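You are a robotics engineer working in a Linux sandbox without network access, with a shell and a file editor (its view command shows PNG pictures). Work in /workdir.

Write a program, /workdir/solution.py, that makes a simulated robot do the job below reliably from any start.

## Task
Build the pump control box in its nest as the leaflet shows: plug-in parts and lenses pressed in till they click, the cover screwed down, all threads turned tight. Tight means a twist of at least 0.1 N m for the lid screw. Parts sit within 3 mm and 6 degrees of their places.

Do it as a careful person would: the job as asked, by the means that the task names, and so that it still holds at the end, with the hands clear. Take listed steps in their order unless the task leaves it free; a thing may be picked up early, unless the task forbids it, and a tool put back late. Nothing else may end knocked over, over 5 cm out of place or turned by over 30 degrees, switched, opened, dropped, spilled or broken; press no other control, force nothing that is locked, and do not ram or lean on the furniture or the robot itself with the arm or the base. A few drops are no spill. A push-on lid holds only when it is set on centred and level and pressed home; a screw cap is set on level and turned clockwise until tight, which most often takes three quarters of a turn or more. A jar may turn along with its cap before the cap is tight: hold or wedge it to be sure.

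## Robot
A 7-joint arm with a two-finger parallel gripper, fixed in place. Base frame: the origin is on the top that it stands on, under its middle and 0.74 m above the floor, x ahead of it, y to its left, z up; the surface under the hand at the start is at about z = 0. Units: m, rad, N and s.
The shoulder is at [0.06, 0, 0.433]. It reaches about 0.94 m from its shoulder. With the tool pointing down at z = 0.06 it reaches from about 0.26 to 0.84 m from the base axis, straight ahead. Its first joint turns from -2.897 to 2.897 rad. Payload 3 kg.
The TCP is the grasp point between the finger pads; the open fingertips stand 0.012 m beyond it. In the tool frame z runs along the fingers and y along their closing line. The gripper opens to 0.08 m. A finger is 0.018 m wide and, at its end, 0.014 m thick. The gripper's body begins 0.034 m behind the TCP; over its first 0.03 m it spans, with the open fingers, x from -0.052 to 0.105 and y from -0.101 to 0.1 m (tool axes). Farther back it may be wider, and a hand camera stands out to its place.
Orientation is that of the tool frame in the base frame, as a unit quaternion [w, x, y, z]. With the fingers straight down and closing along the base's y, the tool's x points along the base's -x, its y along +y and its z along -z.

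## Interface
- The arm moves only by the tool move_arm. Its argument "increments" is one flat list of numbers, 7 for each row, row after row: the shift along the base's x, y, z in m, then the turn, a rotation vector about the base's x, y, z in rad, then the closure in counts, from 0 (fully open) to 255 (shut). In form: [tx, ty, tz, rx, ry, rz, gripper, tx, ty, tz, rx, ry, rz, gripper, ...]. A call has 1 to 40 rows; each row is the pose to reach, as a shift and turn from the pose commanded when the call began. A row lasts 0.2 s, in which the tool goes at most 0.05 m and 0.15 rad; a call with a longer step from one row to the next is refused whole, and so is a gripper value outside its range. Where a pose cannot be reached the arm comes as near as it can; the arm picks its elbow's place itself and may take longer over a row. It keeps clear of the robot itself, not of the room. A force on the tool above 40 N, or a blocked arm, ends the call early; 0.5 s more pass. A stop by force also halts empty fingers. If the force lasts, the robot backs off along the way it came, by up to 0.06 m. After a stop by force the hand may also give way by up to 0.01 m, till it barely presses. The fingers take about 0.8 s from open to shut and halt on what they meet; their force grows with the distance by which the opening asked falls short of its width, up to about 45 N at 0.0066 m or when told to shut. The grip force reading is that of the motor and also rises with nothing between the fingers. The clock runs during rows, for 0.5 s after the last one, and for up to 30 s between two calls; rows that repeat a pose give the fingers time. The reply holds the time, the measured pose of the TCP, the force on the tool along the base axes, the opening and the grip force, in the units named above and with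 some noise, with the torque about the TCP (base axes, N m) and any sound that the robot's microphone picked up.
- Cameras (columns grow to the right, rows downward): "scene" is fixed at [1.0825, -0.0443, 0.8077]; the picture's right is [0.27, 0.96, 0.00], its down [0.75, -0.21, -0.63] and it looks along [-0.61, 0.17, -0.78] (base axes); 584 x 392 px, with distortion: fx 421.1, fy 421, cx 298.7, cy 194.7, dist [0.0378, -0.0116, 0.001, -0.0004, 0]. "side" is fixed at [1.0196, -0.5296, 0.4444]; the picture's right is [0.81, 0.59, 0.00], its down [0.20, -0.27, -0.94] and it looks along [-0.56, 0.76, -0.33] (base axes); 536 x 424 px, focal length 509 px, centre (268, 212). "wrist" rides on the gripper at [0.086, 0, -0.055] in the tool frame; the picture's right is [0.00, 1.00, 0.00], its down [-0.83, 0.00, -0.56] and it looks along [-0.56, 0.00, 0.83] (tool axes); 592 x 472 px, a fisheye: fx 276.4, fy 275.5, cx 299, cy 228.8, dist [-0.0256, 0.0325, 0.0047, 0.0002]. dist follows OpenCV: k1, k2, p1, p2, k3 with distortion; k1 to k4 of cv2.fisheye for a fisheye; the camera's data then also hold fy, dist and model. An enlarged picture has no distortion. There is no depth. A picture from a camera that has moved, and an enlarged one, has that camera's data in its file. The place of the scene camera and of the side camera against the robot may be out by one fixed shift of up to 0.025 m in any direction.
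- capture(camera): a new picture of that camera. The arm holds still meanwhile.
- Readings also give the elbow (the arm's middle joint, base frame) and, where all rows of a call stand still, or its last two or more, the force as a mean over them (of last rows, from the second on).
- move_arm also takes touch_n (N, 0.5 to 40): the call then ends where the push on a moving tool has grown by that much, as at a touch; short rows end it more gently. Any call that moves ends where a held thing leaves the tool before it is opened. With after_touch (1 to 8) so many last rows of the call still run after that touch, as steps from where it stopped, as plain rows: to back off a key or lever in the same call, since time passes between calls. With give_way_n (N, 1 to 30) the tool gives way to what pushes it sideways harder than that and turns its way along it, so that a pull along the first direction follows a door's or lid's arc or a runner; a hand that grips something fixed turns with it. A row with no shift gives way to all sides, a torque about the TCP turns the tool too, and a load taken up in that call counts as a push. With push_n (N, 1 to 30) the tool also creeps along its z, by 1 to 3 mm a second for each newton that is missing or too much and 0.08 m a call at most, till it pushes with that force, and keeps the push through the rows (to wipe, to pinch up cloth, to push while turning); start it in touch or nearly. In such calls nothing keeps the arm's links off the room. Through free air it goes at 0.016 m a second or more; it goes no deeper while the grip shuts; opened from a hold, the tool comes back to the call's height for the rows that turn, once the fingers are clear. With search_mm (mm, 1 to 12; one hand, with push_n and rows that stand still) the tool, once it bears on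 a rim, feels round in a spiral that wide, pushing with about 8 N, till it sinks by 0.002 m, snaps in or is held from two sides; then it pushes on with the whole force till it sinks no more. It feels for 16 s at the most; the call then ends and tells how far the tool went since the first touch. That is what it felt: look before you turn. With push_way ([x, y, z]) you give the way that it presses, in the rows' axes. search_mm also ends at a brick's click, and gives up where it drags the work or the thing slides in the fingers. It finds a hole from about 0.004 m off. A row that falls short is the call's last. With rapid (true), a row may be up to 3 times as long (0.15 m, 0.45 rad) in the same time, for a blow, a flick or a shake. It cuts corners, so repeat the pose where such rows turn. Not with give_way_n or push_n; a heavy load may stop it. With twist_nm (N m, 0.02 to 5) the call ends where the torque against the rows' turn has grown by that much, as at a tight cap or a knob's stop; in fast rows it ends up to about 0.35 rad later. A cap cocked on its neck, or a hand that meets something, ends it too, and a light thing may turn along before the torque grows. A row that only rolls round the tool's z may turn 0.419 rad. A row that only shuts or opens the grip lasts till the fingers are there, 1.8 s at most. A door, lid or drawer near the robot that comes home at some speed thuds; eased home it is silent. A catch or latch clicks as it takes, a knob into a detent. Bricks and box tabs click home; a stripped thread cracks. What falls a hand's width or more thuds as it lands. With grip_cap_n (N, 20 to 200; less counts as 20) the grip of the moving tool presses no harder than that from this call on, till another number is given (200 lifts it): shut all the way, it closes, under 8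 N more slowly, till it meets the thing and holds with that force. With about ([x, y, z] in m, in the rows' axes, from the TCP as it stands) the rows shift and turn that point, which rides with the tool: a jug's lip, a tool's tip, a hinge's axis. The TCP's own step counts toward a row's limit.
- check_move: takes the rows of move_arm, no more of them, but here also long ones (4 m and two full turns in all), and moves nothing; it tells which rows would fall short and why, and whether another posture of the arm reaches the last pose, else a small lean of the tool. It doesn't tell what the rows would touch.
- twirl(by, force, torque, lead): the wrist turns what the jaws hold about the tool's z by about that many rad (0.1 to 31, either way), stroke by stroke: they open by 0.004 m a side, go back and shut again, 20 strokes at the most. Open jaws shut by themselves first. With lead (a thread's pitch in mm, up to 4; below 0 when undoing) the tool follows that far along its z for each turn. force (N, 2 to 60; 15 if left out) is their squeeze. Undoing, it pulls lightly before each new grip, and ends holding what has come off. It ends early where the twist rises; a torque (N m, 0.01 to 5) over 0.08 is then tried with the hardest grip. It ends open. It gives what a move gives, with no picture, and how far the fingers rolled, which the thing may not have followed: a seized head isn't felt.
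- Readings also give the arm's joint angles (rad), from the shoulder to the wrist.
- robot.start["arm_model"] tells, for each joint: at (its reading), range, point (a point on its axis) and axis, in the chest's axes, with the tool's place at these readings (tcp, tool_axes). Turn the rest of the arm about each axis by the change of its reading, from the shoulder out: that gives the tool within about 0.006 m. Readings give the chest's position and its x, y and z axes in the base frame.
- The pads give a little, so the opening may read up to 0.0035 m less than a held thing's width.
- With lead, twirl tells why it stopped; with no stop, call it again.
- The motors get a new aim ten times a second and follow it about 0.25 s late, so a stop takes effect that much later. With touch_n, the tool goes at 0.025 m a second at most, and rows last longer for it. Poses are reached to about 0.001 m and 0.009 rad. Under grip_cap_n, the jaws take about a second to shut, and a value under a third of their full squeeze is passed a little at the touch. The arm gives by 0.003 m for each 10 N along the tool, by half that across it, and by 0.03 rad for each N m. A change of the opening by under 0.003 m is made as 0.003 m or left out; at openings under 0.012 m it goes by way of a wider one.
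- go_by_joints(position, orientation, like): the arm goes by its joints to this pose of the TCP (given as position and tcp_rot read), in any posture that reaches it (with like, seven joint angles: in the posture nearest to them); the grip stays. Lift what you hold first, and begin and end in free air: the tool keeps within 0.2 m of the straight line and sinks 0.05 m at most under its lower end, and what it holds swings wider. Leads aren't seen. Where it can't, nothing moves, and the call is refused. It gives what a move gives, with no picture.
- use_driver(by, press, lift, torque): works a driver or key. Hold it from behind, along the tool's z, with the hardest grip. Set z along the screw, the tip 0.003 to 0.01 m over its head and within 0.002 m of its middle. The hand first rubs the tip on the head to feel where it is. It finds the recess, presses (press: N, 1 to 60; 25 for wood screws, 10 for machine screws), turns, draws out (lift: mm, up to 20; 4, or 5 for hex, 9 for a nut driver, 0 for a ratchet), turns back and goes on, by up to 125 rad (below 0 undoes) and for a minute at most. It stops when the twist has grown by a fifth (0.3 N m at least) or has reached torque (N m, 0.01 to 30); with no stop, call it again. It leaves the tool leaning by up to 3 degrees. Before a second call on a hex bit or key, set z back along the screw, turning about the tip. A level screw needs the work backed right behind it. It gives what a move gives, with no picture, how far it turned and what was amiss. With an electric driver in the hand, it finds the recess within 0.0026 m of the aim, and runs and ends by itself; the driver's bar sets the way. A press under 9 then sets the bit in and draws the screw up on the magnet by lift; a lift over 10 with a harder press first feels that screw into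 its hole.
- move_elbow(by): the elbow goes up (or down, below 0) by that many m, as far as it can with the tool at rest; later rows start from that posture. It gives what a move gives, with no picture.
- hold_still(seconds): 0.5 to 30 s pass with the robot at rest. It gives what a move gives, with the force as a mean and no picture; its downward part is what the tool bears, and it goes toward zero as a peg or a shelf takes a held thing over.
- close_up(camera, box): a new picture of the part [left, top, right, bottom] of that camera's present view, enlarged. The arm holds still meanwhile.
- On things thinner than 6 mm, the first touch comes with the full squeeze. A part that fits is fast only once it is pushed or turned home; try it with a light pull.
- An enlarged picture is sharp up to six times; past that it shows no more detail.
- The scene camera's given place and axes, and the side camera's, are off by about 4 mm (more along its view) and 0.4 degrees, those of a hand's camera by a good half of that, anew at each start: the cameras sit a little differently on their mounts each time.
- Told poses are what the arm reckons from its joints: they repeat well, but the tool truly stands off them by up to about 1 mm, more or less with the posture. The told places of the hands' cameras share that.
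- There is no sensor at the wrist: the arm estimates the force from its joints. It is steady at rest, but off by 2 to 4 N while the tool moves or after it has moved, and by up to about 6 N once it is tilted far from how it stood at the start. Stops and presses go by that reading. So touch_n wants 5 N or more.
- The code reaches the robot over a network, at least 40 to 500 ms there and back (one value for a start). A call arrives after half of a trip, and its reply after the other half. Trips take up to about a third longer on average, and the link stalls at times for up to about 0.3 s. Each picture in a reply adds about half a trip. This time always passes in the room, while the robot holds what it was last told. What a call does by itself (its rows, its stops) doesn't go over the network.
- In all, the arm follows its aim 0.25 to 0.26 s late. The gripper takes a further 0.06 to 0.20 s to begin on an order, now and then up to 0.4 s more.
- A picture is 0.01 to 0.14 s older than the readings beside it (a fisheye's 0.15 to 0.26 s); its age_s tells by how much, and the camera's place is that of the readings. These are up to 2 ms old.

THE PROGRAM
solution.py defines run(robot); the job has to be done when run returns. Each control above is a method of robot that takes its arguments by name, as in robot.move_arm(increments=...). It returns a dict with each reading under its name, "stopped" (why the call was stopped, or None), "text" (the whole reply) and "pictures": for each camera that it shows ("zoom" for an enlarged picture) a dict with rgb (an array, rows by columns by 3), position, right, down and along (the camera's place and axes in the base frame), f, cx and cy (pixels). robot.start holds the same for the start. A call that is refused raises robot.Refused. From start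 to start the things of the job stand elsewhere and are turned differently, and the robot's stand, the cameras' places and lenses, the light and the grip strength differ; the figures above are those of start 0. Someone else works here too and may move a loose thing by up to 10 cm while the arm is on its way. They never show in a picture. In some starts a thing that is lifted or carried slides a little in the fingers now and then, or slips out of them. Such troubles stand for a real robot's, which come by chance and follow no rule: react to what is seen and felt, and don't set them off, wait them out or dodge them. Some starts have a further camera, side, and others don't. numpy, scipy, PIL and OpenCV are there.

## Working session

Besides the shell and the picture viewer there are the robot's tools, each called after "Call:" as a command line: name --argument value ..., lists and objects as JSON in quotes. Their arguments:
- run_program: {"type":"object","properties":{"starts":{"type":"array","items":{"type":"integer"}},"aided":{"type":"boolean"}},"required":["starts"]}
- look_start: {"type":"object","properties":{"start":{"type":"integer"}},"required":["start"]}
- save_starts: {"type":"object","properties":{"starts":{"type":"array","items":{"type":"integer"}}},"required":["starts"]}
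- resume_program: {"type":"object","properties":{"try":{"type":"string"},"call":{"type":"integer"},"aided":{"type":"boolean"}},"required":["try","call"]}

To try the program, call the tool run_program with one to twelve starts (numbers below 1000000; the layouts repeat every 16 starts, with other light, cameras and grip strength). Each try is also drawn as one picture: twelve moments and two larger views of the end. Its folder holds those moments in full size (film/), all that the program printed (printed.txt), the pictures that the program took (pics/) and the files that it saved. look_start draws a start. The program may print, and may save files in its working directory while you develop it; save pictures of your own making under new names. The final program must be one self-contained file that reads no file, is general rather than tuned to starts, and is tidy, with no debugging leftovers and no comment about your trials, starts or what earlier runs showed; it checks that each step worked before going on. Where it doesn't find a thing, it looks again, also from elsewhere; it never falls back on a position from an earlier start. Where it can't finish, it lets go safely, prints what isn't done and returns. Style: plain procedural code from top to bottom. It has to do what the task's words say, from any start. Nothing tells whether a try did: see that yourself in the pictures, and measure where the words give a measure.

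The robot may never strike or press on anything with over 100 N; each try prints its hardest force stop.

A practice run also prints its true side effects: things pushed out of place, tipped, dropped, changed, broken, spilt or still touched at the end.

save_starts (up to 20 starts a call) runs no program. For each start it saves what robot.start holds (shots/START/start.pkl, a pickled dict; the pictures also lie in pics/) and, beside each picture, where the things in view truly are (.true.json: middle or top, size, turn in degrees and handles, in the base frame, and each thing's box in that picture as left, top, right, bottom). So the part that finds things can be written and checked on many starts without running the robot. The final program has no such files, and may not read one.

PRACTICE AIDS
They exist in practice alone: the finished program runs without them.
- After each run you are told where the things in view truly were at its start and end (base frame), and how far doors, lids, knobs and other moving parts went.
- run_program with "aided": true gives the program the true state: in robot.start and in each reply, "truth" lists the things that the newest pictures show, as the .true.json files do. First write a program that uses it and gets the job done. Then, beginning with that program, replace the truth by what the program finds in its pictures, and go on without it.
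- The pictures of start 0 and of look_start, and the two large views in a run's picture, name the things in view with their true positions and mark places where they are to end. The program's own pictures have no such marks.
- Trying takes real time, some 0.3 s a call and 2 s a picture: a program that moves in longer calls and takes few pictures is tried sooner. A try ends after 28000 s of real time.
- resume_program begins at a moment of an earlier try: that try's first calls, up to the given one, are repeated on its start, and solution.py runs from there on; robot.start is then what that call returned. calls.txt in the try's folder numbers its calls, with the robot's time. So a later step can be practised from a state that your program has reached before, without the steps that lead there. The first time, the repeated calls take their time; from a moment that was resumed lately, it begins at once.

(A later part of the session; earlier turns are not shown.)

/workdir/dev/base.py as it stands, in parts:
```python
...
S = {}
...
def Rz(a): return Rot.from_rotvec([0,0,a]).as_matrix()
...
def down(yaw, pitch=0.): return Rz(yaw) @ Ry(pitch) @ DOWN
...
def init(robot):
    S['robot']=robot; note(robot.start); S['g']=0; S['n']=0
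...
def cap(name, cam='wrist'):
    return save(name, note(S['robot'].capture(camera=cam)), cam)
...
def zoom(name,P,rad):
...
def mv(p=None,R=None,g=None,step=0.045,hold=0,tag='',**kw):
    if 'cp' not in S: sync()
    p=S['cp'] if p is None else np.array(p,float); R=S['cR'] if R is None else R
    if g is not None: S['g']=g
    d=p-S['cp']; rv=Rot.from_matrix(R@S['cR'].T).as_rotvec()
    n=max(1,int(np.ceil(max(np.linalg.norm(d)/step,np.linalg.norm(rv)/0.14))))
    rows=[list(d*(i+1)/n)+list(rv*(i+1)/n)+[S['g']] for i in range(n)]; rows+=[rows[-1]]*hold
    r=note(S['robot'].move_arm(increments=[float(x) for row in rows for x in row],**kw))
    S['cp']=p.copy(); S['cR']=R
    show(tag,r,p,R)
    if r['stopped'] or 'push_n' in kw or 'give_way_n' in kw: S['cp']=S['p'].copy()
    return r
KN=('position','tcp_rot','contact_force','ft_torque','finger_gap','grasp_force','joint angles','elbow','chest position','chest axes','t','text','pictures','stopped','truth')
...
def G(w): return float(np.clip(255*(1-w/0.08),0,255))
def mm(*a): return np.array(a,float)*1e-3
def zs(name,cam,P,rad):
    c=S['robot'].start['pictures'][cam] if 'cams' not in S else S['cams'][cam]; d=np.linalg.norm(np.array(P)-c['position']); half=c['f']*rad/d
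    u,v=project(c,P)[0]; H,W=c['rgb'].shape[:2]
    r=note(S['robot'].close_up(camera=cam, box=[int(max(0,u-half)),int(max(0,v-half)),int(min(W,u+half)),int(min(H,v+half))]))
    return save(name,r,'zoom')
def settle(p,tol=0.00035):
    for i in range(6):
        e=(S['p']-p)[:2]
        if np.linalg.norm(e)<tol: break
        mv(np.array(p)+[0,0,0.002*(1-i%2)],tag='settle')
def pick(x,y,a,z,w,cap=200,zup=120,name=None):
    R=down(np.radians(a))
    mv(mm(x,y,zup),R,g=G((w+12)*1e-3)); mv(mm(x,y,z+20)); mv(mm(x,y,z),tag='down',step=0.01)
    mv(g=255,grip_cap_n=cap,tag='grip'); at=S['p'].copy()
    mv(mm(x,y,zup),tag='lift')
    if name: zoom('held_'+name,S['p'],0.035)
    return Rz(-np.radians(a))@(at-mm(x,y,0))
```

View /workdir/runs/009_start13/film.png

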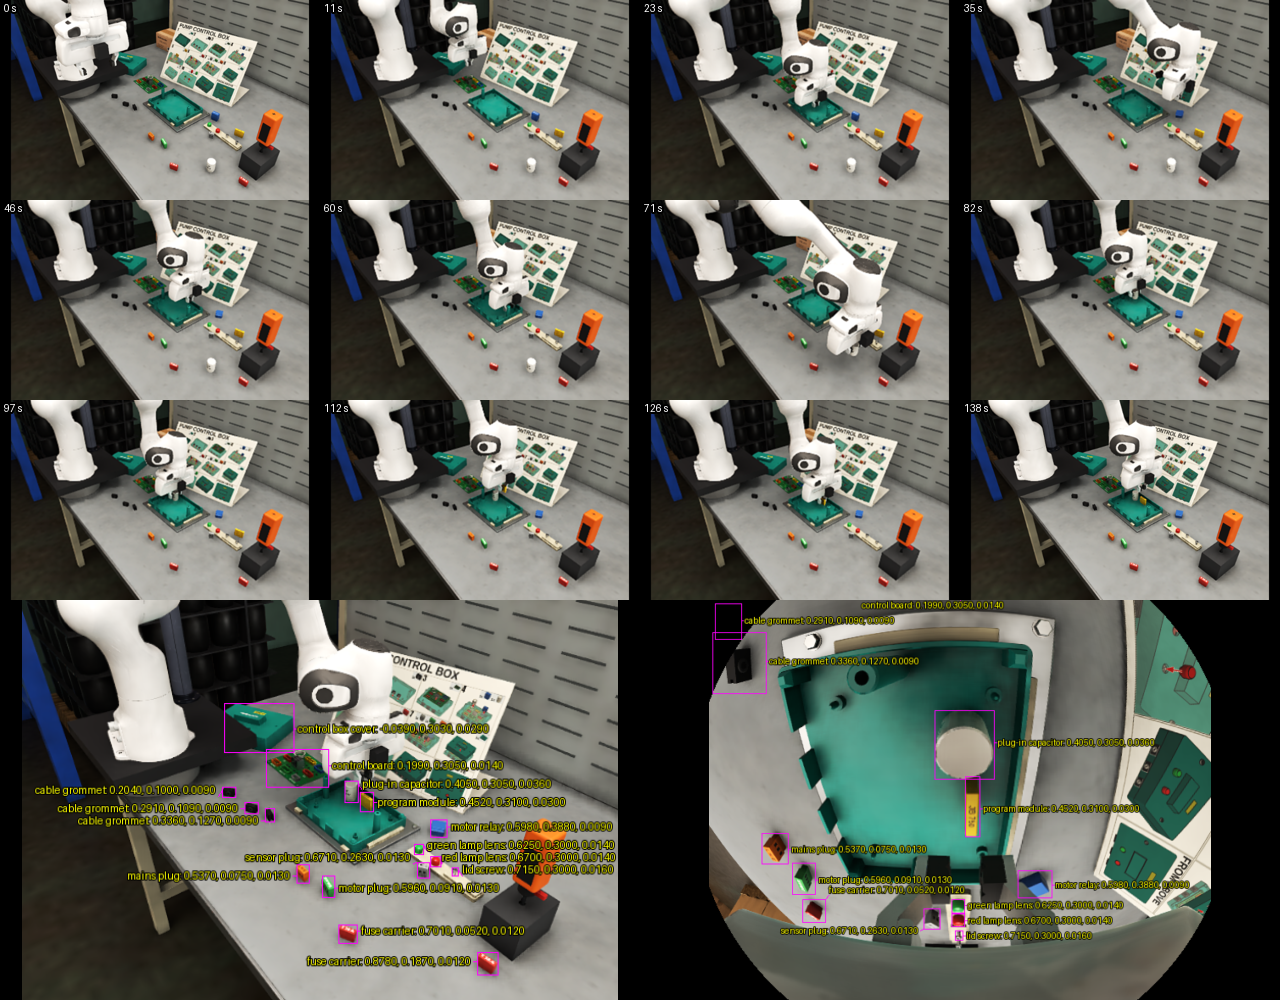

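```bash
cd /workdir; python3 - <<'E'
s=open('dev/base.py').read()
s=s.replace("""    if r['stopped'] or 'push_n' in kw or 'give_way_n' in kw: S['cp']=S['p'].copy()
""","""    e=S['p']-S['cp']
    if r['stopped'] or 'push_n' in kw or 'give_way_n' in kw or np.linalg.norm(e)>0.0018: S['cp']=S['p'].copy()
    elif np.linalg.norm(d)>0.0015: S['cp']=S['cp']+0.4*e
    if np.linalg.norm(d)>0.02: S['cR']=Rot.from_rotvec(0.4*Rot.from_matrix(S['R']@R.T).as_rotvec()).as_matrix()@R
""")
open('dev/base.py','w').write(s)
E
cat > dev/e8.py <<'E'
def tru(name,i=0):
    L=[t for t in S['truth'] if t['name']==name]; t=L[i]
    return t['centre'][0]*1e3-0.5,t['centre'][1]*1e3-0.2,t['yaw']
def lost():
    return S['r']['finger_gap']<0.002
def run(robot):
    init(robot); S['truth']=robot.start['truth']
    BX=mm(449.4,264.8,0)
    x,y,a=tru('control board'); hs=mm(x,y,0)+Rz(np.radians(a))@mm(0,-4,0)
    off=pick(hs[0]*1e3,hs[1]*1e3,a,26,20,name='board')
    if lost(): return
    T=BX+mm(0,4,0)+off
    mv(T+mm(0,0,94),down(0)); mv(T+mm(0,0,36),tag='above'); settle(T+mm(0,0,36))
    mv(hold=25,push_n=8,tag='push')
    mv(g=G(0.034),tag='open'); mv(T+mm(0,0,100)); zoom('board_in',BX+mm(0,8,22),0.1)
    B=BX+mm(0,8,22)
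    for name,tn,H,w,(sx,sy),dz in [('relay','motor relay',36,17,(46,34),-2),('cap','plug-in capacitor',43,28,(-46,32),-2),('module','program module',32,8,(0,36),-2),('f1','fuse carrier',24,10,(-46,-4),5),('mains','mains plug',25,12,(-46,-40),0),('motor','motor plug',25,12,(0,-40),0)]:
        x,y,a=tru(tn)
        if name=='cap': a=0
        off=pick(x,y,a,H+dz,w,name=name)
        if lost(): return
        T=B+mm(sx,sy,0)+off
        mv(T+mm(0,0,70),down(0)); mv(T+mm(0,0,25)); mv(T+mm(0,0,12),tag='above',touch_n=6,step=0.003); settle(T+mm(0,0,12))
        zoom(name+'_ab',S['p']-mm(0,0,H-10),0.035)
        mv(hold=15,push_n=6,tag='push6')
        if name!='f1':
            mv(hold=10,push_n=15,tag='push15')
            mv(hold=10,push_n=28,tag='push28')
        zoom(name+'_in',S['p']-mm(0,0,H-10),0.035); zs(name+'_s','scene',S['p'],0.06)
        mv(g=G((w+4)*1e-3),tag='open'); mv(S['p']+mm(0,0,70))
    zs('end','scene',BX+mm(0,0,30),0.1)
E
cat dev/base.py dev/e8.py > solution.py
```

```text
(no output)
```

Call:
run_program --starts '[3,7]' --aided true

```text
start 3: the program ran to its end; ended at 55 s after 37 calls; force stops 0; side effects: none; picture: runs/010_start3/film.png
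truly, at the start (base frame, m): cable grommet middle [0.331, 0.12, 0.009], turned -1.0 degrees; cable grommet middle [0.262, 0.087, 0.009], turned -30.0 degrees; cable grommet middle [0.222, 0.139, 0.009], turned -12.0 degrees; control board middle [0.212, 0.284, 0.014], turned -11.0 degrees; control box cover middle [-0.023, 0.39, 0.029], turned 24.0 degrees; mains plug middle [0.648, 0.156, 0.013], turned -4.0 degrees; motor plug middle [0.624, 0.107, 0.013], turned -19.0 degrees; sensor plug middle [0.751, 0.213, 0.013], turned 6.0 degrees; fuse carrier middle [0.724, 0.13, 0.012], turned -35.0 degrees; fuse carrier middle [0.851, 0.092, 0.012], turned 39.0 degrees; motor relay middle [0.628, 0.258, 0.018], turned -24.0 degrees; program module middle [0.699, 0.247, 0.016], turned 33.0 degrees; plug-in capacitor middle [0.782, 0.128, 0.022], turned -25.0 degrees; green lamp lens middle [0.625, 0.3, 0.014], turned 0.0 degrees; red lamp lens middle [0.67, 0.3, 0.014], turned 0.0 degrees; lid screw middle [0.715, 0.3, 0.016], turned 0.0 degrees
truly, at the end (base frame, m): cable grommet middle [0.331, 0.12, 0.009], turned -1.0 degrees; cable grommet middle [0.262, 0.087, 0.009], turned -30.0 degrees; cable grommet middle [0.222, 0.139, 0.009], turned -12.0 degrees; control board middle [0.451, 0.274, 0.034], turned 0.0 degrees; control box cover middle [-0.023, 0.39, 0.029], turned 24.0 degrees; mains plug middle [0.648, 0.156, 0.013], turned -4.0 degrees; motor plug middle [0.624, 0.107, 0.013], turned -19.0 degrees; sensor plug middle [0.751, 0.213, 0.013], turned 6.0 degrees; fuse carrier middle [0.724, 0.13, 0.012], turned -35.0 degrees; fuse carrier middle [0.851, 0.092, 0.012], turned 39.0 degrees; motor relay middle [0.497, 0.308, 0.04], turned 0.0 degrees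; program module middle [0.699, 0.247, 0.016], turned 33.0 degrees; plug-in capacitor middle [0.744, 0.062, 0.022], turned -19.0 degrees; green lamp lens middle [0.625, 0.3, 0.014], turned 0.0 degrees; red lamp lens middle [0.67, 0.3, 0.014], turned 0.0 degrees; lid screw middle [0.715, 0.3, 0.016], turned 0.0 degrees
T [-0.16, 0.14, 0.08] gap 0.0287 0.1   
grip     t=28 p [627.4 258.1  34.3] dp [-0.1  0.1  0.3] dr [-2. -0.  1.] F [1.3, 0.2, -2.6] T [-0.16, 0.13, 0.07] gap 0.0164 43.5   {'mean force': [1.22, 0.31, -2.71]}
lift     t=29 p [627.1 257.7 119.8] dp [-0.4 -0.1 -0.2] dr [1. 1. 1.] F [-0.3, -0.8, -0.7] T [0.02, -0.02, -0.03] gap 0.0164 42.6   
held_relay [204, 245, 393, 434] 645.6 297.5 -38.1 (592, 592, 3)
         t=31 p [495.1 306.9 126.4] dp [-0.1 -0.1  0.1] dr [ 2. -2. -4.] F [-0.2, 0.7, 0.6] T [-0.03, 0.04, -0.1] gap 0.0164 43.0   
         t=32 p [495.2 307.1  81.3] dp [ 0.   0.1 -0. ] dr [ 1. -1. -4.] F [1.5, 1.1, -0.6] T [-0.19, 0.12, -0.06] gap 0.0164 42.7   
above    t=34 p [495.  307.1  68. ] dp [-0.2  0.1 -0.3] dr [ 1.  1. -3.] F [2.0, 0.3, -0.3] T [-0.1, 0.3, 0.02] gap 0.0164 42.8   
relay_ab [217, 207, 380, 370] 878.5 297.9 74.3 (592, 592, 3)
push6    t=38 p [496.1 307.7  62.8] dp [ 1.   0.6 -5.4] dr [ 3. -3. -3.] F [1.4, -1.2, 5.8] T [0.04, 0.18, 0.08] gap 0.0164 42.5   {'mean force': [1.05, -1.35, 4.61]}
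push15   t=41 p [496.8 307.6  60.4] dp [ 0.7 -0.1 -2.4] dr [ 1. -3. -3.] F [-1.1, -3.6, 14.0] T [0.06, 0.21, 0.11] gap 0.0164 42.9   {'mean force': [-0.98, -3.43, 13.35]}
push28   t=44 p [497.  308.   56.4] dp [ 0.2  0.4 -4. ] dr [ 3. -5. -3.] F [-7.7, -7.5, 28.6] T [-0.14, -0.01, 0.13] gap 0.0164 43.1   {'mean force': [-5.87, -6.34, 25.81], 'heard': 'snap'}
relay_in [216, 206, 380, 370] 873.1 299.6 77.3 (592, 592, 3)
open     t=46 p [497.  308.1  56.2] dp [ 0.   0.1 -0.2] dr [ 3. -7. -3.] F [1.5, -1.7, -0.2] T [0.2, 0.27, -0.03] gap 0.0213 0.0   {'mean force': [1.46, -1.66, -0.06]}
         t=47 p [494.6 306.9 114. ] dp [ -2.4  -1.2 -12.2] dr [ 1. -3. -1.] F [-0.2, 2.1, -0.4] T [-0.26, 0.02, -0.01] gap 0.0213 0.0   
         t=49 p [782.9 127.6 120.4] dp [ 1.4 -0.2  0.4] dr [2. 2. 0.] F [1.2, 1.1, -1.2] T [-0.17, 0.18, 0.05] gap 0.0403 0.1   
         t=50 p [782.2 128.2  62.2] dp [0.7 0.4 1.2] dr [ 1. -3. -2.] F [1.3, -0.2, 0.2] T [-0.01, 0.2, -0.05] gap 0.0403 0.3   
down     t=52 p [781.1 128.3  40.6] dp [-0.4  0.5 -0.4] dr [ 1. -2. -1.] F [1.9, 0.2, 0.1] T [0.03, 0.17, 0.0] gap 0.0403 0.0   
grip     t=53 p [781.  128.3  40.5] dp [-0.3  0.3 -0.3] dr [ 0. -1. -1.] F [1.9, 0.2, 0.0] T [0.04, 0.17, 0.0] gap 0.0 29.6   {'mean force': [1.91, 0.21, 0.03]}
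lift     t=54 p [781.7 127.6 119.7] dp [ 0.2 -0.2 -0.3] dr [-2. -1. -1.] F [-0.4, 0.6, 1.0] T [-0.05, -0.04, -0.11] gap 0.0 30.1   
held_cap [204, 245, 393, 434] 645.6 297.5 -38.1 (592, 592, 3)

start 7: the program ran to its end; ended at 162 s after 126 calls; force stops 1, the hardest at 40 N; side effects: none; picture: runs/010_start7/film.png
truly, at the start (base frame, m): cable grommet middle [0.335, 0.146, 0.009], turned -10.0 degrees; cable grommet middle [0.318, 0.102, 0.009], turned 12.0 degrees; cable grommet middle [0.228, 0.086, 0.009], turned 21.0 degrees; control board middle [0.214, 0.299, 0.014], turned 2.0 degrees; control box cover middle [-0.01, 0.375, 0.029], turned -21.0 degrees; mains plug middle [0.604, 0.132, 0.013], turned 14.0 degrees; motor plug middle [0.673, 0.167, 0.013], turned -10.0 degrees; sensor plug middle [0.751, 0.143, 0.013], turned -2.0 degrees; fuse carrier middle [0.824, 0.158, 0.012], turned -21.0 degrees; fuse carrier middle [0.74, 0.173, 0.012], turned 11.0 degrees; motor relay middle [0.544, 0.112, 0.018], turned 24.0 degrees; program module middle [0.684, 0.24, 0.016], turned -19.0 degrees; plug-in capacitor middle [0.781, 0.247, 0.022], turned -32.0 degrees; green lamp lens middle [0.625, 0.3, 0.014], turned 0.0 degrees; red lamp lens middle [0.67, 0.3, 0.014], turned 0.0 degrees; lid screw middle [0.715, 0.3, 0.016], turned 0.0 degrees
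truly, at the end (base frame, m): cable grommet middle [0.335, 0.146, 0.009], turned -10.0 degrees; cable grommet middle [0.318, 0.102, 0.009], turned 12.0 degrees; cable grommet middle [0.228, 0.086, 0.009], turned 21.0 degrees; control board middle [0.45, 0.273, 0.034], turned 0.0 degrees; control box cover middle [-0.01, 0.375, 0.029], turned -21.0 degrees; mains plug middle [0.405, 0.233, 0.035], turned 0.0 degrees; motor plug middle [0.45, 0.233, 0.035], turned 0.0 degrees; sensor plug middle [0.751, 0.143, 0.013], turned -2.0 degrees; fuse carrier middle [0.396, 0.254, 0.031], turned 176.0 degrees; fuse carrier middle [0.74, 0.173, 0.012], turned 11.0 degrees; motor relay middle [0.496, 0.307, 0.04], turned 0.0 degrees; program module middle [0.451, 0.309, 0.038], turned 0.0 degrees; plug-in capacitor middle [0.404, 0.305, 0.044], turned -32.0 degrees; green lamp lens middle [0.625, 0.3, 0.014], turned 0.0 degrees; red lamp lens middle [0.67, 0.3, 0.014], turned 0.0 degrees; lid screw middle [0.715, 0.3, 0.016], turned 0.0 degrees
, the hardest at 40 N'}
grip     t=142 p [672.6 166.3  25.1] dp [ 0.1 -0.3 -0. ] dr [-0. -1. -1.] F [-1.0, 1.0, 0.2] T [-0.29, -0.11, 0.1] gap 0.0114 39.0   {'mean force': [-1.03, 1.14, 0.22], 'stops so far': '1, the hardest at 40 N'}
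lift     t=144 p [672.5 167.1 120.7] dp [0.  0.3 0.7] dr [ 0.  1. -1.] F [-0.7, 0.2, -0.2] T [-0.03, -0.04, 0.06] gap 0.0114 39.0   {'stops so far': '1, the hardest at 40 N'}
held_motor [204, 245, 393, 434] 645.6 297.5 -38.1 (592, 592, 3)
         t=145 p [449.5 232.1 117. ] dp [-0.1 -0.2 -0.1] dr [-6. -6. -6.] F [0.8, 0.3, -0.3] T [-0.29, 0.08, -0.09] gap 0.0114 38.9   {'stops so far': '1, the hardest at 40 N'}
         t=146 p [450.3 232.6  72.2] dp [0.7 0.3 0.1] dr [4. 0. 6.] F [-1.0, 0.2, 0.1] T [-0.13, -0.12, 0.24] gap 0.0113 39.1   {'stops so far': '1, the hardest at 40 N'}
above    t=148 p [449.2 232.1  58.7] dp [-0.4 -0.2 -0.4] dr [3. 0. 4.] F [0.5, 0.0, 1.0] T [-0.08, 0.07, 0.12] gap 0.0113 39.1   {'stops so far': '1, the hardest at 40 N'}
settle   t=148 p [449.2 232.1  60.8] dp [-0.4 -0.2 -0.3] dr [3. 0. 4.] F [-0.1, -0.2, 0.1] T [-0.11, 0.08, 0.08] gap 0.0113 39.0   {'stops so far': '1, the hardest at 40 N'}
settle   t=149 p [449.4 232.3  58.7] dp [-0.2 -0.  -0.4] dr [3. 0. 4.] F [0.1, 0.1, 0.5] T [-0.12, -0.02, 0.1] gap 0.0113 39.2   {'stops so far': '1, the hardest at 40 N'}
motor_ab [211, 221, 386, 395] 781.0 297.6 25.1 (592, 592, 3)
push6    t=153 p [450.3 232.7  53.3] dp [ 0.8  0.4 -5.6] dr [3. 0. 4.] F [-2.6, 0.2, 6.2] T [-0.11, -0.19, 0.0] gap 0.0113 38.6   {'mean force': [-1.77, 0.34, 4.47], 'stops so far': '1, the hardest at 40 N'}
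push15   t=156 p [450.6 233.1  47.7] dp [ 0.3  0.4 -5.6] dr [3. 0. 4.] F [-0.1, 0.3, 13.6] T [-0.19, -0.1, 0.16] gap 0.0113 38.7   {'mean force': [-0.99, -0.44, 11.67], 'heard': 'snap', 'stops so far': '1, the hardest at 40 N'}
push28   t=159 p [450.7 233.6  47.2] dp [ 0.1  0.5 -0.5] dr [ 5. -4.  4.] F [-4.6, -2.6, 27.3] T [-0.21, 0.09, 0.13] gap 0.0113 39.1   {'mean force': [-4.28, -2.8, 26.87], 'stops so far': '1, the hardest at 40 N'}
motor_in [211, 221, 386, 395] 781.0 297.6 25.1 (592, 592, 3)
open     t=161 p [450.4 233.2  47.1] dp [-0.3 -0.4 -0.1] dr [ 5. -4.  4.] F [-1.0, 0.7, 0.0] T [-0.01, -0.22, 0.2] gap 0.0163 0.1   {'mean force': [-0.85, 0.75, 0.2], 'stops so far': '1, the hardest at 40 N'}
         t=162 p [449.3 231.9 106.4] dp [ -1.1  -1.3 -10.7] dr [ 3. -6. -6.] F [-0.8, 0.7, -1.8] T [-0.17, -0.22, 0.0] gap 0.0163 0.1   {'stops so far': '1, the hardest at 40 N'}
```

```bash
cd /workdir; ls runs; for r in runs/01[01]_*; do echo $r; cat $r/printed.txt | grep -v '^  *t=' | grep -v '(592' | grep -v '^settle' | cut -c1-250 | sed 's/T \[[^]]*\]//; s/dr \[[^]]*\]//; s/{.mean force.: [^]]*\]//'; done
```

```text
002_start13
003_start13
004_start13
005_start13
006_start13
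007_start13
008_start13
009_start13
010_start3
010_start7
runs/010_start3
down     t=4 p [211.  279.9  25.6] dp [ 0.3  0.  -0.4]  F [1.1, 1.4, -1.3]  gap 0.0318 0.0   
grip     t=5 p [210.8 279.7  25.6] dp [-0.  -0.2 -0.2]  F [2.1, 0.0, 2.4]  gap 0.0196 42.8   }
lift     t=7 p [210.8 279.5 120.5] dp [ 0.1 -0.4  0.5]  F [0.9, 1.8, -1.6]  gap 0.0196 42.7   
above    t=12 p [450.1 268.9  62.4] dp [0.6 0.3 0.8]  F [1.1, -1.2, -2.8]  gap 0.0196 43.1   
push     t=20 p [450.3 268.9  45.6] dp [  0.7   0.3 -16.1]  F [-0.8, -2.1, 7.1]  gap 0.0196 43.1   }
open     t=22 p [450.3 268.6  45.5] dp [ 0.  -0.3 -0.1]  F [-1.0, 0.0, -1.7]  gap 0.0336 0.0   }
down     t=27 p [627.4 258.2  34.1] dp [-0.1  0.4  0.1]  F [1.3, 0.4, -2.9]  gap 0.0287 0.1   
grip     t=28 p [627.4 258.1  34.3] dp [-0.1  0.1  0.3]  F [1.3, 0.2, -2.6]  gap 0.0164 43.5   }
lift     t=29 p [627.1 257.7 119.8] dp [-0.4 -0.1 -0.2]  F [-0.3, -0.8, -0.7]  gap 0.0164 42.6   
above    t=34 p [495.  307.1  68. ] dp [-0.2  0.1 -0.3]  F [2.0, 0.3, -0.3]  gap 0.0164 42.8   
push6    t=38 p [496.1 307.7  62.8] dp [ 1.   0.6 -5.4]  F [1.4, -1.2, 5.8]  gap 0.0164 42.5   }
push15   t=41 p [496.8 307.6  60.4] dp [ 0.7 -0.1 -2.4]  F [-1.1, -3.6, 14.0]  gap 0.0164 42.9   }
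push28   t=44 p [497.  308.   56.4] dp [ 0.2  0.4 -4. ]  F [-7.7, -7.5, 28.6]  gap 0.0164 43.1   , 'heard': 'snap'}
open     t=46 p [497.  308.1  56.2] dp [ 0.   0.1 -0.2]  F [1.5, -1.7, -0.2]  gap 0.0213 0.0   }
down     t=52 p [781.1 128.3  40.6] dp [-0.4  0.5 -0.4]  F [1.9, 0.2, 0.1]  gap 0.0403 0.0   
grip     t=53 p [781.  128.3  40.5] dp [-0.3  0.3 -0.3]  F [1.9, 0.2, 0.0]  gap 0.0 29.6   }
lift     t=54 p [781.7 127.6 119.7] dp [ 0.2 -0.2 -0.3]  F [-0.4, 0.6, 1.0]  gap 0.0 30.1   
runs/010_start7
down     t=5 p [213.7 295.   26.3] dp [0.1 0.2 0.3]  F [-0.6, 1.2, 0.6]  gap 0.0316 0.1   
grip     t=6 p [213.6 294.9  26. ] dp [-0.1  0.  -0.1]  F [-0.5, 0.2, 1.8]  gap 0.0197 39.1   }
lift     t=7 p [213.1 294.8 119.9] dp [-0.5 -0.  -0.1]  F [-0.7, 2.3, -3.0]  gap 0.0197 39.2   
above    t=10 p [449.3 268.8  61.7] dp [-0.1 -0.1 -0.3]  F [0.0, 0.3, -1.4]  gap 0.0197 38.5   
push     t=16 p [450.2 269.2  45.9] dp [  0.9   0.3 -16. ]  F [-2.3, 0.8, 5.9]  gap 0.0197 39.3   }
open     t=17 p [450.3 269.1  45.8] dp [ 0.1 -0.1 -0.1]  F [-0.5, 1.1, 0.3]  gap 0.0337 0.0   }
down     t=22 p [543.5 112.1  34.4] dp [0.  0.3 0.4]  F [-0.9, 0.6, 1.7]  gap 0.0287 0.1   
grip     t=23 p [543.4 112.1  34.1] dp [-0.1  0.2 -0.1]  F [-0.7, 0.7, 1.5]  gap 0.0164 39.2   }
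lift     t=24 p [543.1 111.6 120. ] dp [-0.4 -0.2  0. ]  F [-0.1, 0.0, -1.0]  gap 0.0164 39.4   
above    t=28 p [496.1 307.3  67.8] dp [ 0.7  0.2 -0.3]  F [-0.1, 1.2, 1.5]  gap 0.0164 38.9   
push6    t=36 p [495.8 307.3  63. ] dp [ 0.6  0.2 -5.1]  F [-0.6, 0.0, 4.3]  gap 0.0164 39.0   }
push15   t=39 p [495.9 307.7  61.5] dp [ 0.1  0.4 -1.5]  F [-3.4, -1.3, 13.0]  gap 0.0164 39.1   }
push28   t=42 p [496.2 307.7  56.1] dp [ 0.3  0.  -5.4]  F [-5.7, -3.5, 28.4]  gap 0.0164 38.6   , 'heard': 'snap'}
open     t=43 p [496.  307.6  55.8] dp [-0.2 -0.1 -0.3]  F [-0.8, 0.3, 0.1]  gap 0.0215 0.1   }
down     t=48 p [780.6 247.1  40.7] dp [ 0.1  0.3 -0.3]  F [-1.1, 0.9, 0.8]  gap 0.0404 0.1   
grip     t=50 p [780.6 247.1  40.7] dp [ 0.1  0.2 -0.2]  F [-0.8, 0.7, 1.2]  gap 0.0267 38.7   }
lift     t=51 p [780.5 246.8 120.4] dp [ 0.  -0.   0.4]  F [-0.5, 0.3, -0.8]  gap 0.0267 39.2   
above    t=56 p [403.8 305.6  75. ] dp [0.3 0.5 0.3]  F [0.2, 0.9, 0.3]  gap 0.0267 39.0   
push6    t=62 p [403.8 305.   64.6] dp [  0.2  -0.2 -12.3]  F [-3.2, -2.2, 17.0]  gap 0.0267 38.8   }
push15   t=64 p [403.2 304.8  63.7] dp [-0.6 -0.2 -0.9]  F [-2.0, -1.0, 13.7]  gap 0.0267 38.2   , 'heard': 'snap'}
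push28   t=67 p [403.6 305.1  63.7] dp [0.4 0.3 0. ]  F [-5.4, -4.4, 27.3]  gap 0.0267 38.9   }
open     t=70 p [403.3 305.2  63.5] dp [-0.3  0.1 -0.2]  F [0.5, 0.6, 0.1]  gap 0.0317 0.1   }
down     t=75 p [683.4 239.6  30.8] dp [-0.1 -0.2  0.8]  F [-0.9, 1.5, 1.0]  gap 0.0197 0.2   
grip     t=76 p [683.3 239.6  30.6] dp [-0.2 -0.1  0.3]  F [-0.9, 1.5, 0.9]  gap 0.0073 39.9   }
lift     t=77 p [682.6 239.5 119.3] dp [-0.9 -0.3 -0.7]  F [0.7, 0.8, -0.5]  gap 0.0073 38.7   
above    t=81 p [449.4 308.2  64.2] dp [ 0.1 -0.3 -0.4]  F [-0.4, 1.1, 1.0]  gap 0.0073 39.0   
push6    t=86 p [449.5 308.8  58.1] dp [ 0.2  0.4 -8.5]  F [-1.4, -0.8, 6.2]  gap 0.0073 39.0   }
push15   t=88 p [450.1 309.2  52.9] dp [ 0.6  0.4 -5.2]  F [0.3, 0.2, 13.0]  gap 0.0072 38.9   , 'heard': 'snap'}
push28   t=91 p [450.3 309.2  52.8] dp [ 0.2  0.  -0.1]  F [-5.7, -2.9, 27.3]  gap 0.0072 39.4   }
open     t=93 p [450.3 309.   52.6] dp [ 0.  -0.2 -0.2]  F [-0.7, 1.4, 0.5]  gap 0.0122 0.1   }
down     t=99 p [824.7 158.7  34.3] dp [1.2 0.9 5.3]  F [-1.3, 0.0, 1.4]  gap 0.0222 0.1 STOP stopped in row 3: the force on the tool passed its limit at 40 N (the readings are from after the stop); the commanded po
grip     t=100 p [824.1 157.9  34.3] dp [-0.6 -0.8  0. ]  F [-0.7, 1.2, -0.2]  gap 0.0089 38.8   , 'stops so far': '1, the hardest at 40 N'}
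lift     t=101 p [822.6 157.6 120.7] dp [-0.9 -0.2  0.7]  F [-0.4, 0.6, -0.6]  gap 0.0089 39.0   {'stops so far': '1, the hardest at 40 N'}
above    t=108 p [403.9 269.2  68.5] dp [-0.   0.1  0.2]  F [-0.2, 0.6, 0.1]  gap 0.0089 38.6   {'stops so far': '1, the hardest at 40 N'}
push6    t=111 p [403.9 269.1  62.7] dp [-0.  -0.  -5.7]  F [-0.5, -0.6, 6.3]  gap 0.0089 38.5   , 'stops so far': '1, the hardest at 40 N'}
open     t=113 p [403.8 269.1  62.9] dp [-0.1  0.   0.2]  F [-1.1, 0.5, 1.2]  gap 0.0139 0.1   , 'stops so far': '1, the hardest at 40 N'}
down     t=118 p [602.6 132.3  25.2] dp [-0.9  0.5  0.2]  F [-1.5, 0.1, 0.5]  gap 0.0239 0.0   {'stops so far': '1, the hardest at 40 N'}
grip     t=119 p [602.6 132.2  25.3] dp [-0.5  0.2  0.2]  F [-1.3, -0.1, 0.8]  gap 0.0113 38.9   , 'stops so far': '1, the hardest at 40 N'}
lift     t=120 p [602.6 131.8 120. ] dp [-0.9  0.   0. ]  F [0.2, -0.1, -1.3]  gap 0.0113 38.0   {'stops so far': '1, the hardest at 40 N'}
above    t=124 p [403.  233.3  59.1] dp [ 0.4 -0.1 -0.2]  F [-0.9, 0.9, 0.5]  gap 0.0113 38.7   {'stops so far': '1, the hardest at 40 N'}
push6    t=129 p [403.2 233.7  54.1] dp [ 0.5  0.3 -7.2]  F [-1.4, -1.2, 6.5]  gap 0.0113 38.9   , 'stops so far': '1, the hardest at 40 N'}
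push15   t=132 p [403.4 233.6  51.5] dp [ 0.2 -0.1 -2.6]  F [-1.4, -1.4, 13.9]  gap 0.0113 38.8   , 'stops so far': '1, the hardest at 40 N'}
push28   t=134 p [403.8 233.9  47.3] dp [ 0.4  0.3 -4.2]  F [-4.9, -3.2, 27.0]  gap 0.0113 39.1   , 'heard': 'snap', 'stops so far': '1, the hardest at 40 N'}
open     t=136 p [403.9 233.8  47.1] dp [ 0.1 -0.1 -0.2]  F [-0.5, 1.2, 0.4]  gap 0.0163 0.0   , 'stops so far': '1, the hardest at 40 N'}
down     t=141 p [672.6 166.3  25.3] dp [ 0.1 -0.5  0.3]  F [-1.1, 1.1, 0.3]  gap 0.0243 0.1   {'stops so far': '1, the hardest at 40 N'}
grip     t=142 p [672.6 166.3  25.1] dp [ 0.1 -0.3 -0. ]  F [-1.0, 1.0, 0.2]  gap 0.0114 39.0   , 'stops so far': '1, the hardest at 40 N'}
lift     t=144 p [672.5 167.1 120.7] dp [0.  0.3 0.7]  F [-0.7, 0.2, -0.2]  gap 0.0114 39.0   {'stops so far': '1, the hardest at 40 N'}
above    t=148 p [449.2 232.1  58.7] dp [-0.4 -0.2 -0.4]  F [0.5, 0.0, 1.0]  gap 0.0113 39.1   {'stops so far': '1, the hardest at 40 N'}
push6    t=153 p [450.3 232.7  53.3] dp [ 0.8  0.4 -5.6]  F [-2.6, 0.2, 6.2]  gap 0.0113 38.6   , 'stops so far': '1, the hardest at 40 N'}
push15   t=156 p [450.6 233.1  47.7] dp [ 0.3  0.4 -5.6]  F [-0.1, 0.3, 13.6]  gap 0.0113 38.7   , 'heard': 'snap', 'stops so far': '1, the hardest at 40 N'}
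push28   t=159 p [450.7 233.6  47.2] dp [ 0.1  0.5 -0.5]  F [-4.6, -2.6, 27.3]  gap 0.0113 39.1   , 'stops so far': '1, the hardest at 40 N'}
open     t=161 p [450.4 233.2  47.1] dp [-0.3 -0.4 -0.1]  F [-1.0, 0.7, 0.0]  gap 0.0163 0.1   , 'stops so far': '1, the hardest at 40 N'}
```

```bash
cd /workdir; cat > dev/e9.py <<'E'
def run(robot):
    init(robot)
    BX=mm(449.6,264.8,0); P=BX+mm(86,0,0)
    mv(P+mm(-20,0,130),down(np.pi/2),g=255)
    for d in (13.5,15,16.5,18,20,22,24,26,28):
        T=P+mm(-6-d,0,0); mv(T+mm(0,0,90)); 
        r=mv(T+mm(0,0,34),step=0.004,touch_n=5); print('Y',d,'d',(P[0]-S['p'][0])*1e3-6,'h',70.7-S['p'][2]*1e3); mv(T+mm(0,0,90))
    mv(P+mm(-20,0,130),down(np.pi))
    for d in (8.5,10,11.5,13,17,21,24,28,36):
        T=P+mm(-6-d,0,0); mv(T+mm(0,0,90)); 
        r=mv(T+mm(0,0,27),step=0.004,touch_n=5); print('X',d,'d',(P[0]-S['p'][0])*1e3-6,'h',70.7-S['p'][2]*1e3); mv(T+mm(0,0,90))
    for d in (50,60,70,80,95,110,118,125):
        T=P+mm(-6-d,0,0); mv(T+mm(0,0,60)); 
        if d==50: mv(T+mm(0,0,90))
        r=mv(T+mm(0,0,27),step=0.004,touch_n=5); print('X',d,'d',(P[0]-S['p'][0])*1e3-6,'h',70.7-S['p'][2]*1e3,r['ft_torque']); mv(T+mm(0,0,60))
    mv(mm(450,70,150)); 
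    T=mm(440,60,0)
    for yaw in (np.pi/2,):
      for pitch in (30,36,44,-50,-58,-66,-75):
        R=down(yaw,np.radians(pitch)); mv(T+mm(0,0,90),R); r=mv(T+mm(0,0,10),step=0.005,touch_n=6); print('P',pitch,'z',S['p'][2]*1e3,r['ft_torque'],r['joint angles']); mv(T+mm(0,0,90))
E
cat dev/base.py dev/e9.py > solution.py
```

```text
(no output)
```

Call:
run_program --starts '[13]'

```text
start 13: the program ran to its end; ended at 212 s after 103 calls; force stops 2, the hardest at 40 N; side effects: none; picture: runs/011_start13/film.png
truly, at the start (base frame, m): cable grommet middle [0.291, 0.109, 0.009], turned 29.0 degrees; cable grommet middle [0.336, 0.127, 0.009], turned -12.0 degrees; cable grommet middle [0.204, 0.1, 0.009], turned 41.0 degrees; control board middle [0.203, 0.305, 0.014], turned -2.0 degrees; control box cover middle [-0.039, 0.303, 0.029], turned 26.0 degrees; mains plug middle [0.537, 0.075, 0.013], turned -1.0 degrees; motor plug middle [0.596, 0.091, 0.013], turned -14.0 degrees; sensor plug middle [0.671, 0.263, 0.013], turned 32.0 degrees; fuse carrier middle [0.701, 0.052, 0.012], turned 26.0 degrees; fuse carrier middle [0.878, 0.187, 0.012], turned 8.0 degrees; motor relay middle [0.606, 0.355, 0.018], turned 13.0 degrees; program module middle [0.73, 0.352, 0.016], turned 17.0 degrees; plug-in capacitor middle [0.776, 0.148, 0.022], turned 0.0 degrees; green lamp lens middle [0.625, 0.3, 0.014], turned 0.0 degrees; red lamp lens middle [0.67, 0.3, 0.014], turned 0.0 degrees; lid screw middle [0.715, 0.3, 0.016], turned 0.0 degrees
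truly, at the end (base frame, m): cable grommet middle [0.291, 0.109, 0.009], turned 29.0 degrees; cable grommet middle [0.336, 0.127, 0.009], turned -12.0 degrees; cable grommet middle [0.204, 0.1, 0.009], turned 41.0 degrees; control board middle [0.203, 0.305, 0.014], turned -2.0 degrees; control box cover middle [-0.039, 0.303, 0.029], turned 26.0 degrees; mains plug middle [0.537, 0.075, 0.013], turned -1.0 degrees; motor plug middle [0.596, 0.091, 0.013], turned -14.0 degrees; sensor plug middle [0.671, 0.263, 0.013], turned 32.0 degrees; fuse carrier middle [0.701, 0.052, 0.012], turned 26.0 degrees; fuse carrier middle [0.878, 0.187, 0.012], turned 8.0 degrees; motor relay middle [0.606, 0.355, 0.018], turned 13.0 degrees; program module middle [0.73, 0.352, 0.016], turned 17.0 degrees; plug-in capacitor middle [0.776, 0.148, 0.022], turned 0.0 degrees; green lamp lens middle [0.625, 0.3, 0.014], turned 0.0 degrees; red lamp lens middle [0.67, 0.3, 0.014], turned 0.0 degrees; lid screw middle [0.715, 0.3, 0.016], turned 0.0 degrees
 [-0.2  0.4 45.9] dr [-1. -3.  3.] F [2.1, -1.8, 2.6] T [0.09, 0.02, 0.17] gap 0.0 0.2 STOP stopped in row 9: the force on the tool changed by as much as was asked; the commanded pose now lies on the row's line, as far along as the tool got {'stops so far': '2, the hardest at 40 N', 'stopped in row 9': "the force on the tool changed by as much as was asked; the commanded pose now lies on the row's line, as far along as the tool got"}
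P -58 z 55.9 [0.09, 0.02, 0.17] [-1.531, 1.414, 0.826, 2.44, -0.62, 0.473, -1.782]
         t=202 p [439.6  60.   90.2] dp [-0.4  0.   0.2] dr [-2.  1.  0.] F [2.5, -1.5, 2.9] T [-0.06, 0.0, 0.15] gap 0.0 0.1   {'stops so far': '2, the hardest at 40 N'}
         t=204 p [440.7  59.7  90.6] dp [ 0.7 -0.3  0.6] dr [1. 1. 1.] F [1.6, -1.6, 3.0] T [-0.06, -0.14, 0.24] gap 0.0 0.1   {'stops so far': '2, the hardest at 40 N'}
         t=206 p [440.6  60.2  71.3] dp [ 0.6  0.2 61.3] dr [-2.  3.  3.] F [1.4, -2.8, 3.0] T [0.02, 0.07, 0.38] gap 0.0 0.1 STOP stopped in row 6: the force on the tool changed by as much as was asked; the commanded pose now lies on the row's line, as far along as the tool got {'stops so far': '2, the hardest at 40 N', 'stopped in row 6': "the force on the tool changed by as much as was asked; the commanded pose now lies on the row's line, as far along as the tool got"}
P -66 z 71.3 [0.02, 0.07, 0.38] [-1.625, 1.497, 0.86, 2.414, -0.541, 0.604, -1.862]
         t=207 p [439.5  59.3  90.2] dp [-0.5 -0.7  0.2] dr [-0.  2. -1.] F [2.3, -0.1, 2.7] T [-0.06, 0.05, 0.32] gap 0.0 0.1   {'stops so far': '2, the hardest at 40 N'}
         t=209 p [439.9  59.6  90.9] dp [-0.1 -0.4  0.9] dr [ 0.  1. -3.] F [2.2, -0.2, 2.7] T [-0.09, -0.2, 0.24] gap 0.0 0.1   {'stops so far': '2, the hardest at 40 N'}
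         t=210 p [439.9  59.9  87. ] dp [-0.1 -0.1 77. ] dr [-5. -1. -4.] F [4.0, -0.9, 3.3] T [-0.19, -0.18, 0.6] gap 0.0 0.0 STOP stopped in row 2: the force on the tool changed by as much as was asked; the commanded pose now lies on the row's line, as far along as the tool got {'stops so far': '2, the hardest at 40 N', 'stopped in row 2': "the force on the tool changed by as much as was asked; the commanded pose now lies on the row's line, as far along as the tool got"}
P -75 z 87.0 [-0.19, -0.18, 0.6] [-1.658, 1.524, 0.874, 2.395, -0.349, 0.698, -2.016]
         t=211 p [439.5  60.1  90.3] dp [-0.5  0.1  0.3] dr [0. 1. 0.] F [2.8, -1.8, 4.0] T [-0.18, -0.2, 0.45] gap 0.0 0.1   {'stops so far': '2, the hardest at 40 N'}
```

```bash
cd /workdir; grep -E '^[XYP] ' runs/011_start13/printed.txt
```

```text
Y 13.5 d 13.600000000000062 h -11.499999999999986
Y 15 d 14.000000000000128 h 6.299999999999997
Y 16.5 d 16.700000000000053 h 10.299999999999997
Y 18 d 18.20000000000011 h 12.600000000000001
Y 20 d 19.500000000000078 h 13.5
Y 22 d 22.300000000000104 h 17.700000000000003
Y 24 d 23.900000000000038 h 20.700000000000003
Y 26 d 25.90000000000004 h 34.800000000000004
Y 28 d 27.600000000000072 h 35.0
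X 8.5 d 8.800000000000036 h -11.400000000000006
X 10 d 10.100000000000115 h 34.800000000000004
X 11.5 d 10.900000000000027 h 35.0
X 13 d 12.700000000000049 h 35.2
X 17 d 16.90000000000003 h 37.0
X 21 d 20.900000000000034 h 43.60000000000001
X 24 d 24.100000000000126 h 43.5
X 28 d 28.00000000000003 h 43.5
X 36 d 35.60000000000008 h 43.60000000000001
X 50 d 50.100000000000094 h 43.0 [0.04, 0.01, -0.1]
X 60 d 60.20000000000009 h 43.400000000000006 [0.19, -0.16, -0.09]
X 70 d 69.90000000000008 h 43.7 [-0.08, -0.26, 0.04]
X 80 d 79.50000000000007 h 44.10000000000001 [0.15, 0.0, -0.04]
X 95 d 95.10000000000008 h 43.5 [0.12, -0.08, -0.07]
X 110 d 110.0000000000001 h 43.5 [0.03, 0.07, -0.05]
X 118 d 117.6000000000001 h 43.7 [0.12, -0.02, -0.08]
X 125 d 124.90000000000006 h 43.7 [-0.07, 0.01, -0.08]
P 30 z 15.2 [0.08, 0.12, -0.15] [0.323, 0.723, -0.08, 2.358, -1.162, 0.496, -0.168]
P 36 z 15.0 [-0.17, -0.27, -0.08] [0.367, 0.74, -0.066, 2.33, -1.141, 0.613, -0.138]
P 44 z 15.2 [-0.1, -0.01, -0.26] [0.421, 0.778, -0.051, 2.281, -1.094, 0.77, -0.126]
P -50 z 41.2 [-0.04, 0.03, 0.1] [-1.4, 1.312, 0.775, 2.454, -0.689, 0.339, -1.67]
P -58 z 55.9 [0.09, 0.02, 0.17] [-1.531, 1.414, 0.826, 2.44, -0.62, 0.473, -1.782]
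P -66 z 71.3 [0.02, 0.07, 0.38] [-1.625, 1.497, 0.86, 2.414, -0.541, 0.604, -1.862]
P -75 z 87.0 [-0.19, -0.18, 0.6] [-1.658, 1.524, 0.874, 2.395, -0.349, 0.698, -2.016]
```

```bash
cd /workdir; grep -n -B2 -A1 -E 'passed its limit|blocked' runs/011_start13/printed.txt | cut -c1-230
```

```text
17-         t=24 p [511.5 264.2  90.1] dp [-0.1 -0.6  0.1] dr [ 3. -0. -0.] F [1.8, 1.1, 1.2] T [-0.01, 0.04, -0.17] gap 0.0 33.0   
18-         t=25 p [509.3 264.7  90.2] dp [-0.3 -0.1  0.2] dr [-1. -0. -0.] F [1.0, 0.3, 1.3] T [0.11, -0.07, -0.18] gap 0.0 32.8   
19:         t=28 p [510.1 265.1  57.2] dp [ 0.5  0.3 23.2] dr [ 0. -4. -0.] F [-2.1, 0.6, 4.4] T [0.08, -0.21, -0.06] gap 0.0 0.2 STOP stopped in row 11: the force on the tool passed its limit at 40 N (the readings are from after 
20-Y 20 d 19.500000000000078 h 13.5
--
29-         t=40 p [505.  264.6  90.4] dp [-0.6 -0.2  0.4] dr [ 0. -1. -0.] F [0.2, 0.1, 1.1] T [0.23, -0.04, -0.05] gap 0.0 0.1   {'stops so far': '1, the hardest at 40 N'}
30-         t=42 p [503.9 264.6  90.6] dp [ 0.3 -0.2  0.6] dr [ 0.  2. -0.] F [0.8, 0.2, 0.7] T [0.24, -0.03, -0.01] gap 0.0 0.1   {'stops so far': '1, the hardest at 40 N'}
31:         t=46 p [503.7 264.5  35.9] dp [ 0.1 -0.3  1.9] dr [ 0.  2. -0.] F [-0.5, -1.1, 1.4] T [0.24, -0.14, -0.11] gap 0.0 0.1 STOP stopped in row 15: the force on the tool passed its limit at 40 N (the readings are from after
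32-Y 26 d 25.90000000000004 h 34.800000000000004
```

View /workdir/runs/011_start13/film.png

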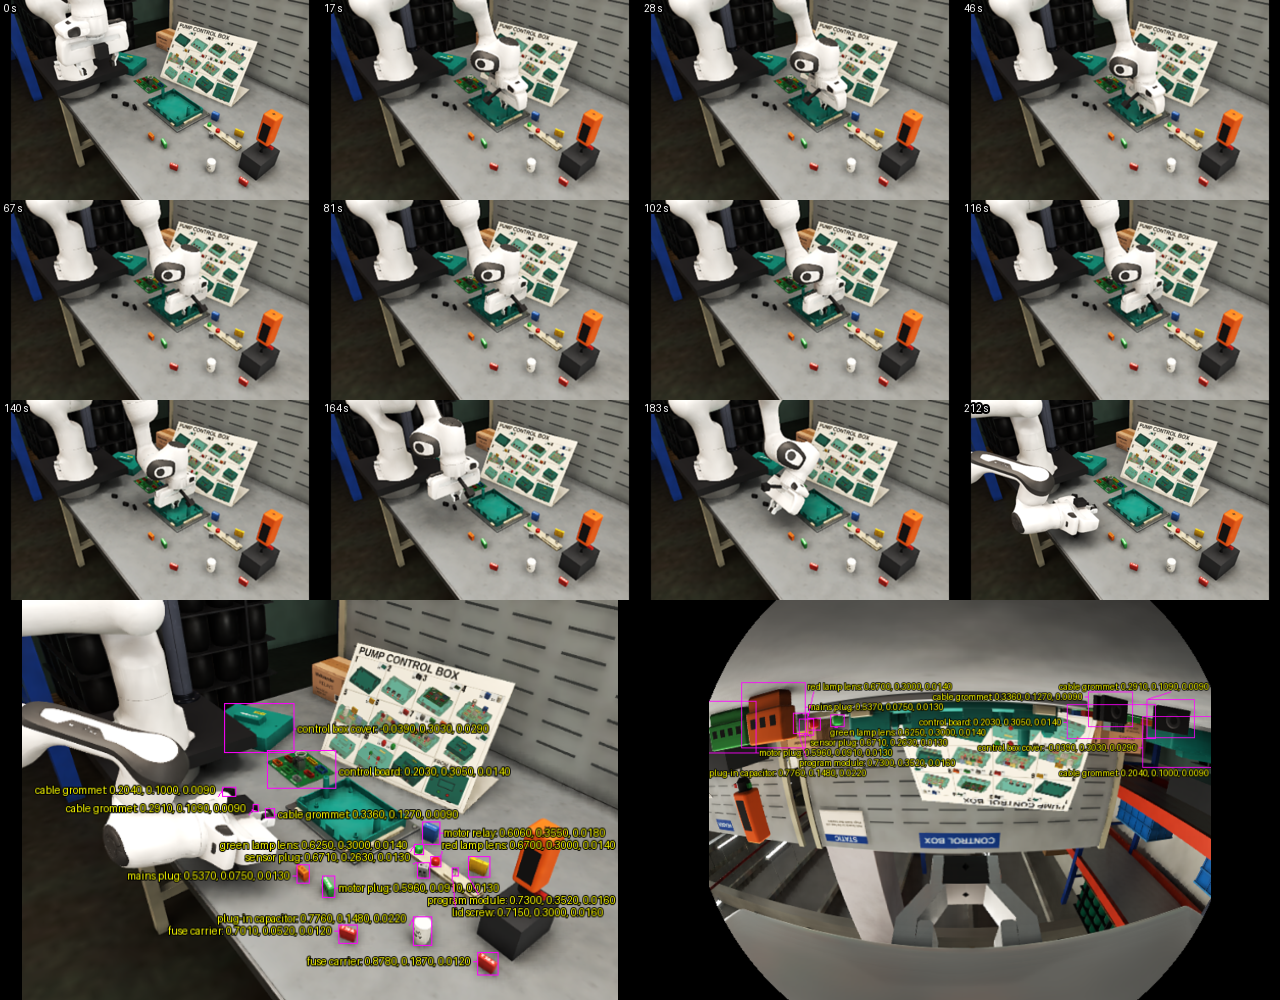

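```bash
cd /workdir; cat > dev/e10.py <<'E'
def run(robot):
    init(robot); S['g']=200
    BX=mm(449.6,264.8,0)
    mv(mm(400,200,250),down(0)); mv(mm(300,250,280),down(1.5)); mv(mm(150,330,280),down(2.7)); print(S['r']['joint angles'])
    a=np.radians(159); P=mm(-10.3,374.6,0)
    mv(P+mm(0,0,200),down(a),g=G(0.056)); mv(P+mm(0,0,80)); mv(P+mm(0,0,56),step=0.005,touch_n=6,tag='down')
    mv(g=255,tag='grip'); off=Rz(-a)@(S['p']-P); off=Rz(np.pi)@off
    mv(P+mm(0,40,62),step=0.01,tag='lift'); mv(P+mm(0,40,180),tag='lift'); cap('heldcover')
    if S['r']['finger_gap']<0.01: return
    mv(mm(250,290,180),down(np.pi)); T=BX+off
    mv(T+mm(0,0,110),tag='over'); mv(T+mm(0,0,50),tag='above'); settle(T+mm(0,0,50))
    mv(hold=20,push_n=8,tag='push'); mv(hold=6,push_n=15,tag='push')
    mv(g=G(0.05),tag='open'); mv(S['p']+mm(0,0,90)); cap('cover')
    mv(mm(600,250,200),down(1.5)); mv(mm(650,280,160),down(0.3))
    print(S['r']['joint angles'])
E
cat dev/base.py dev/e10.py > solution.py
```

```text
(no output)
```

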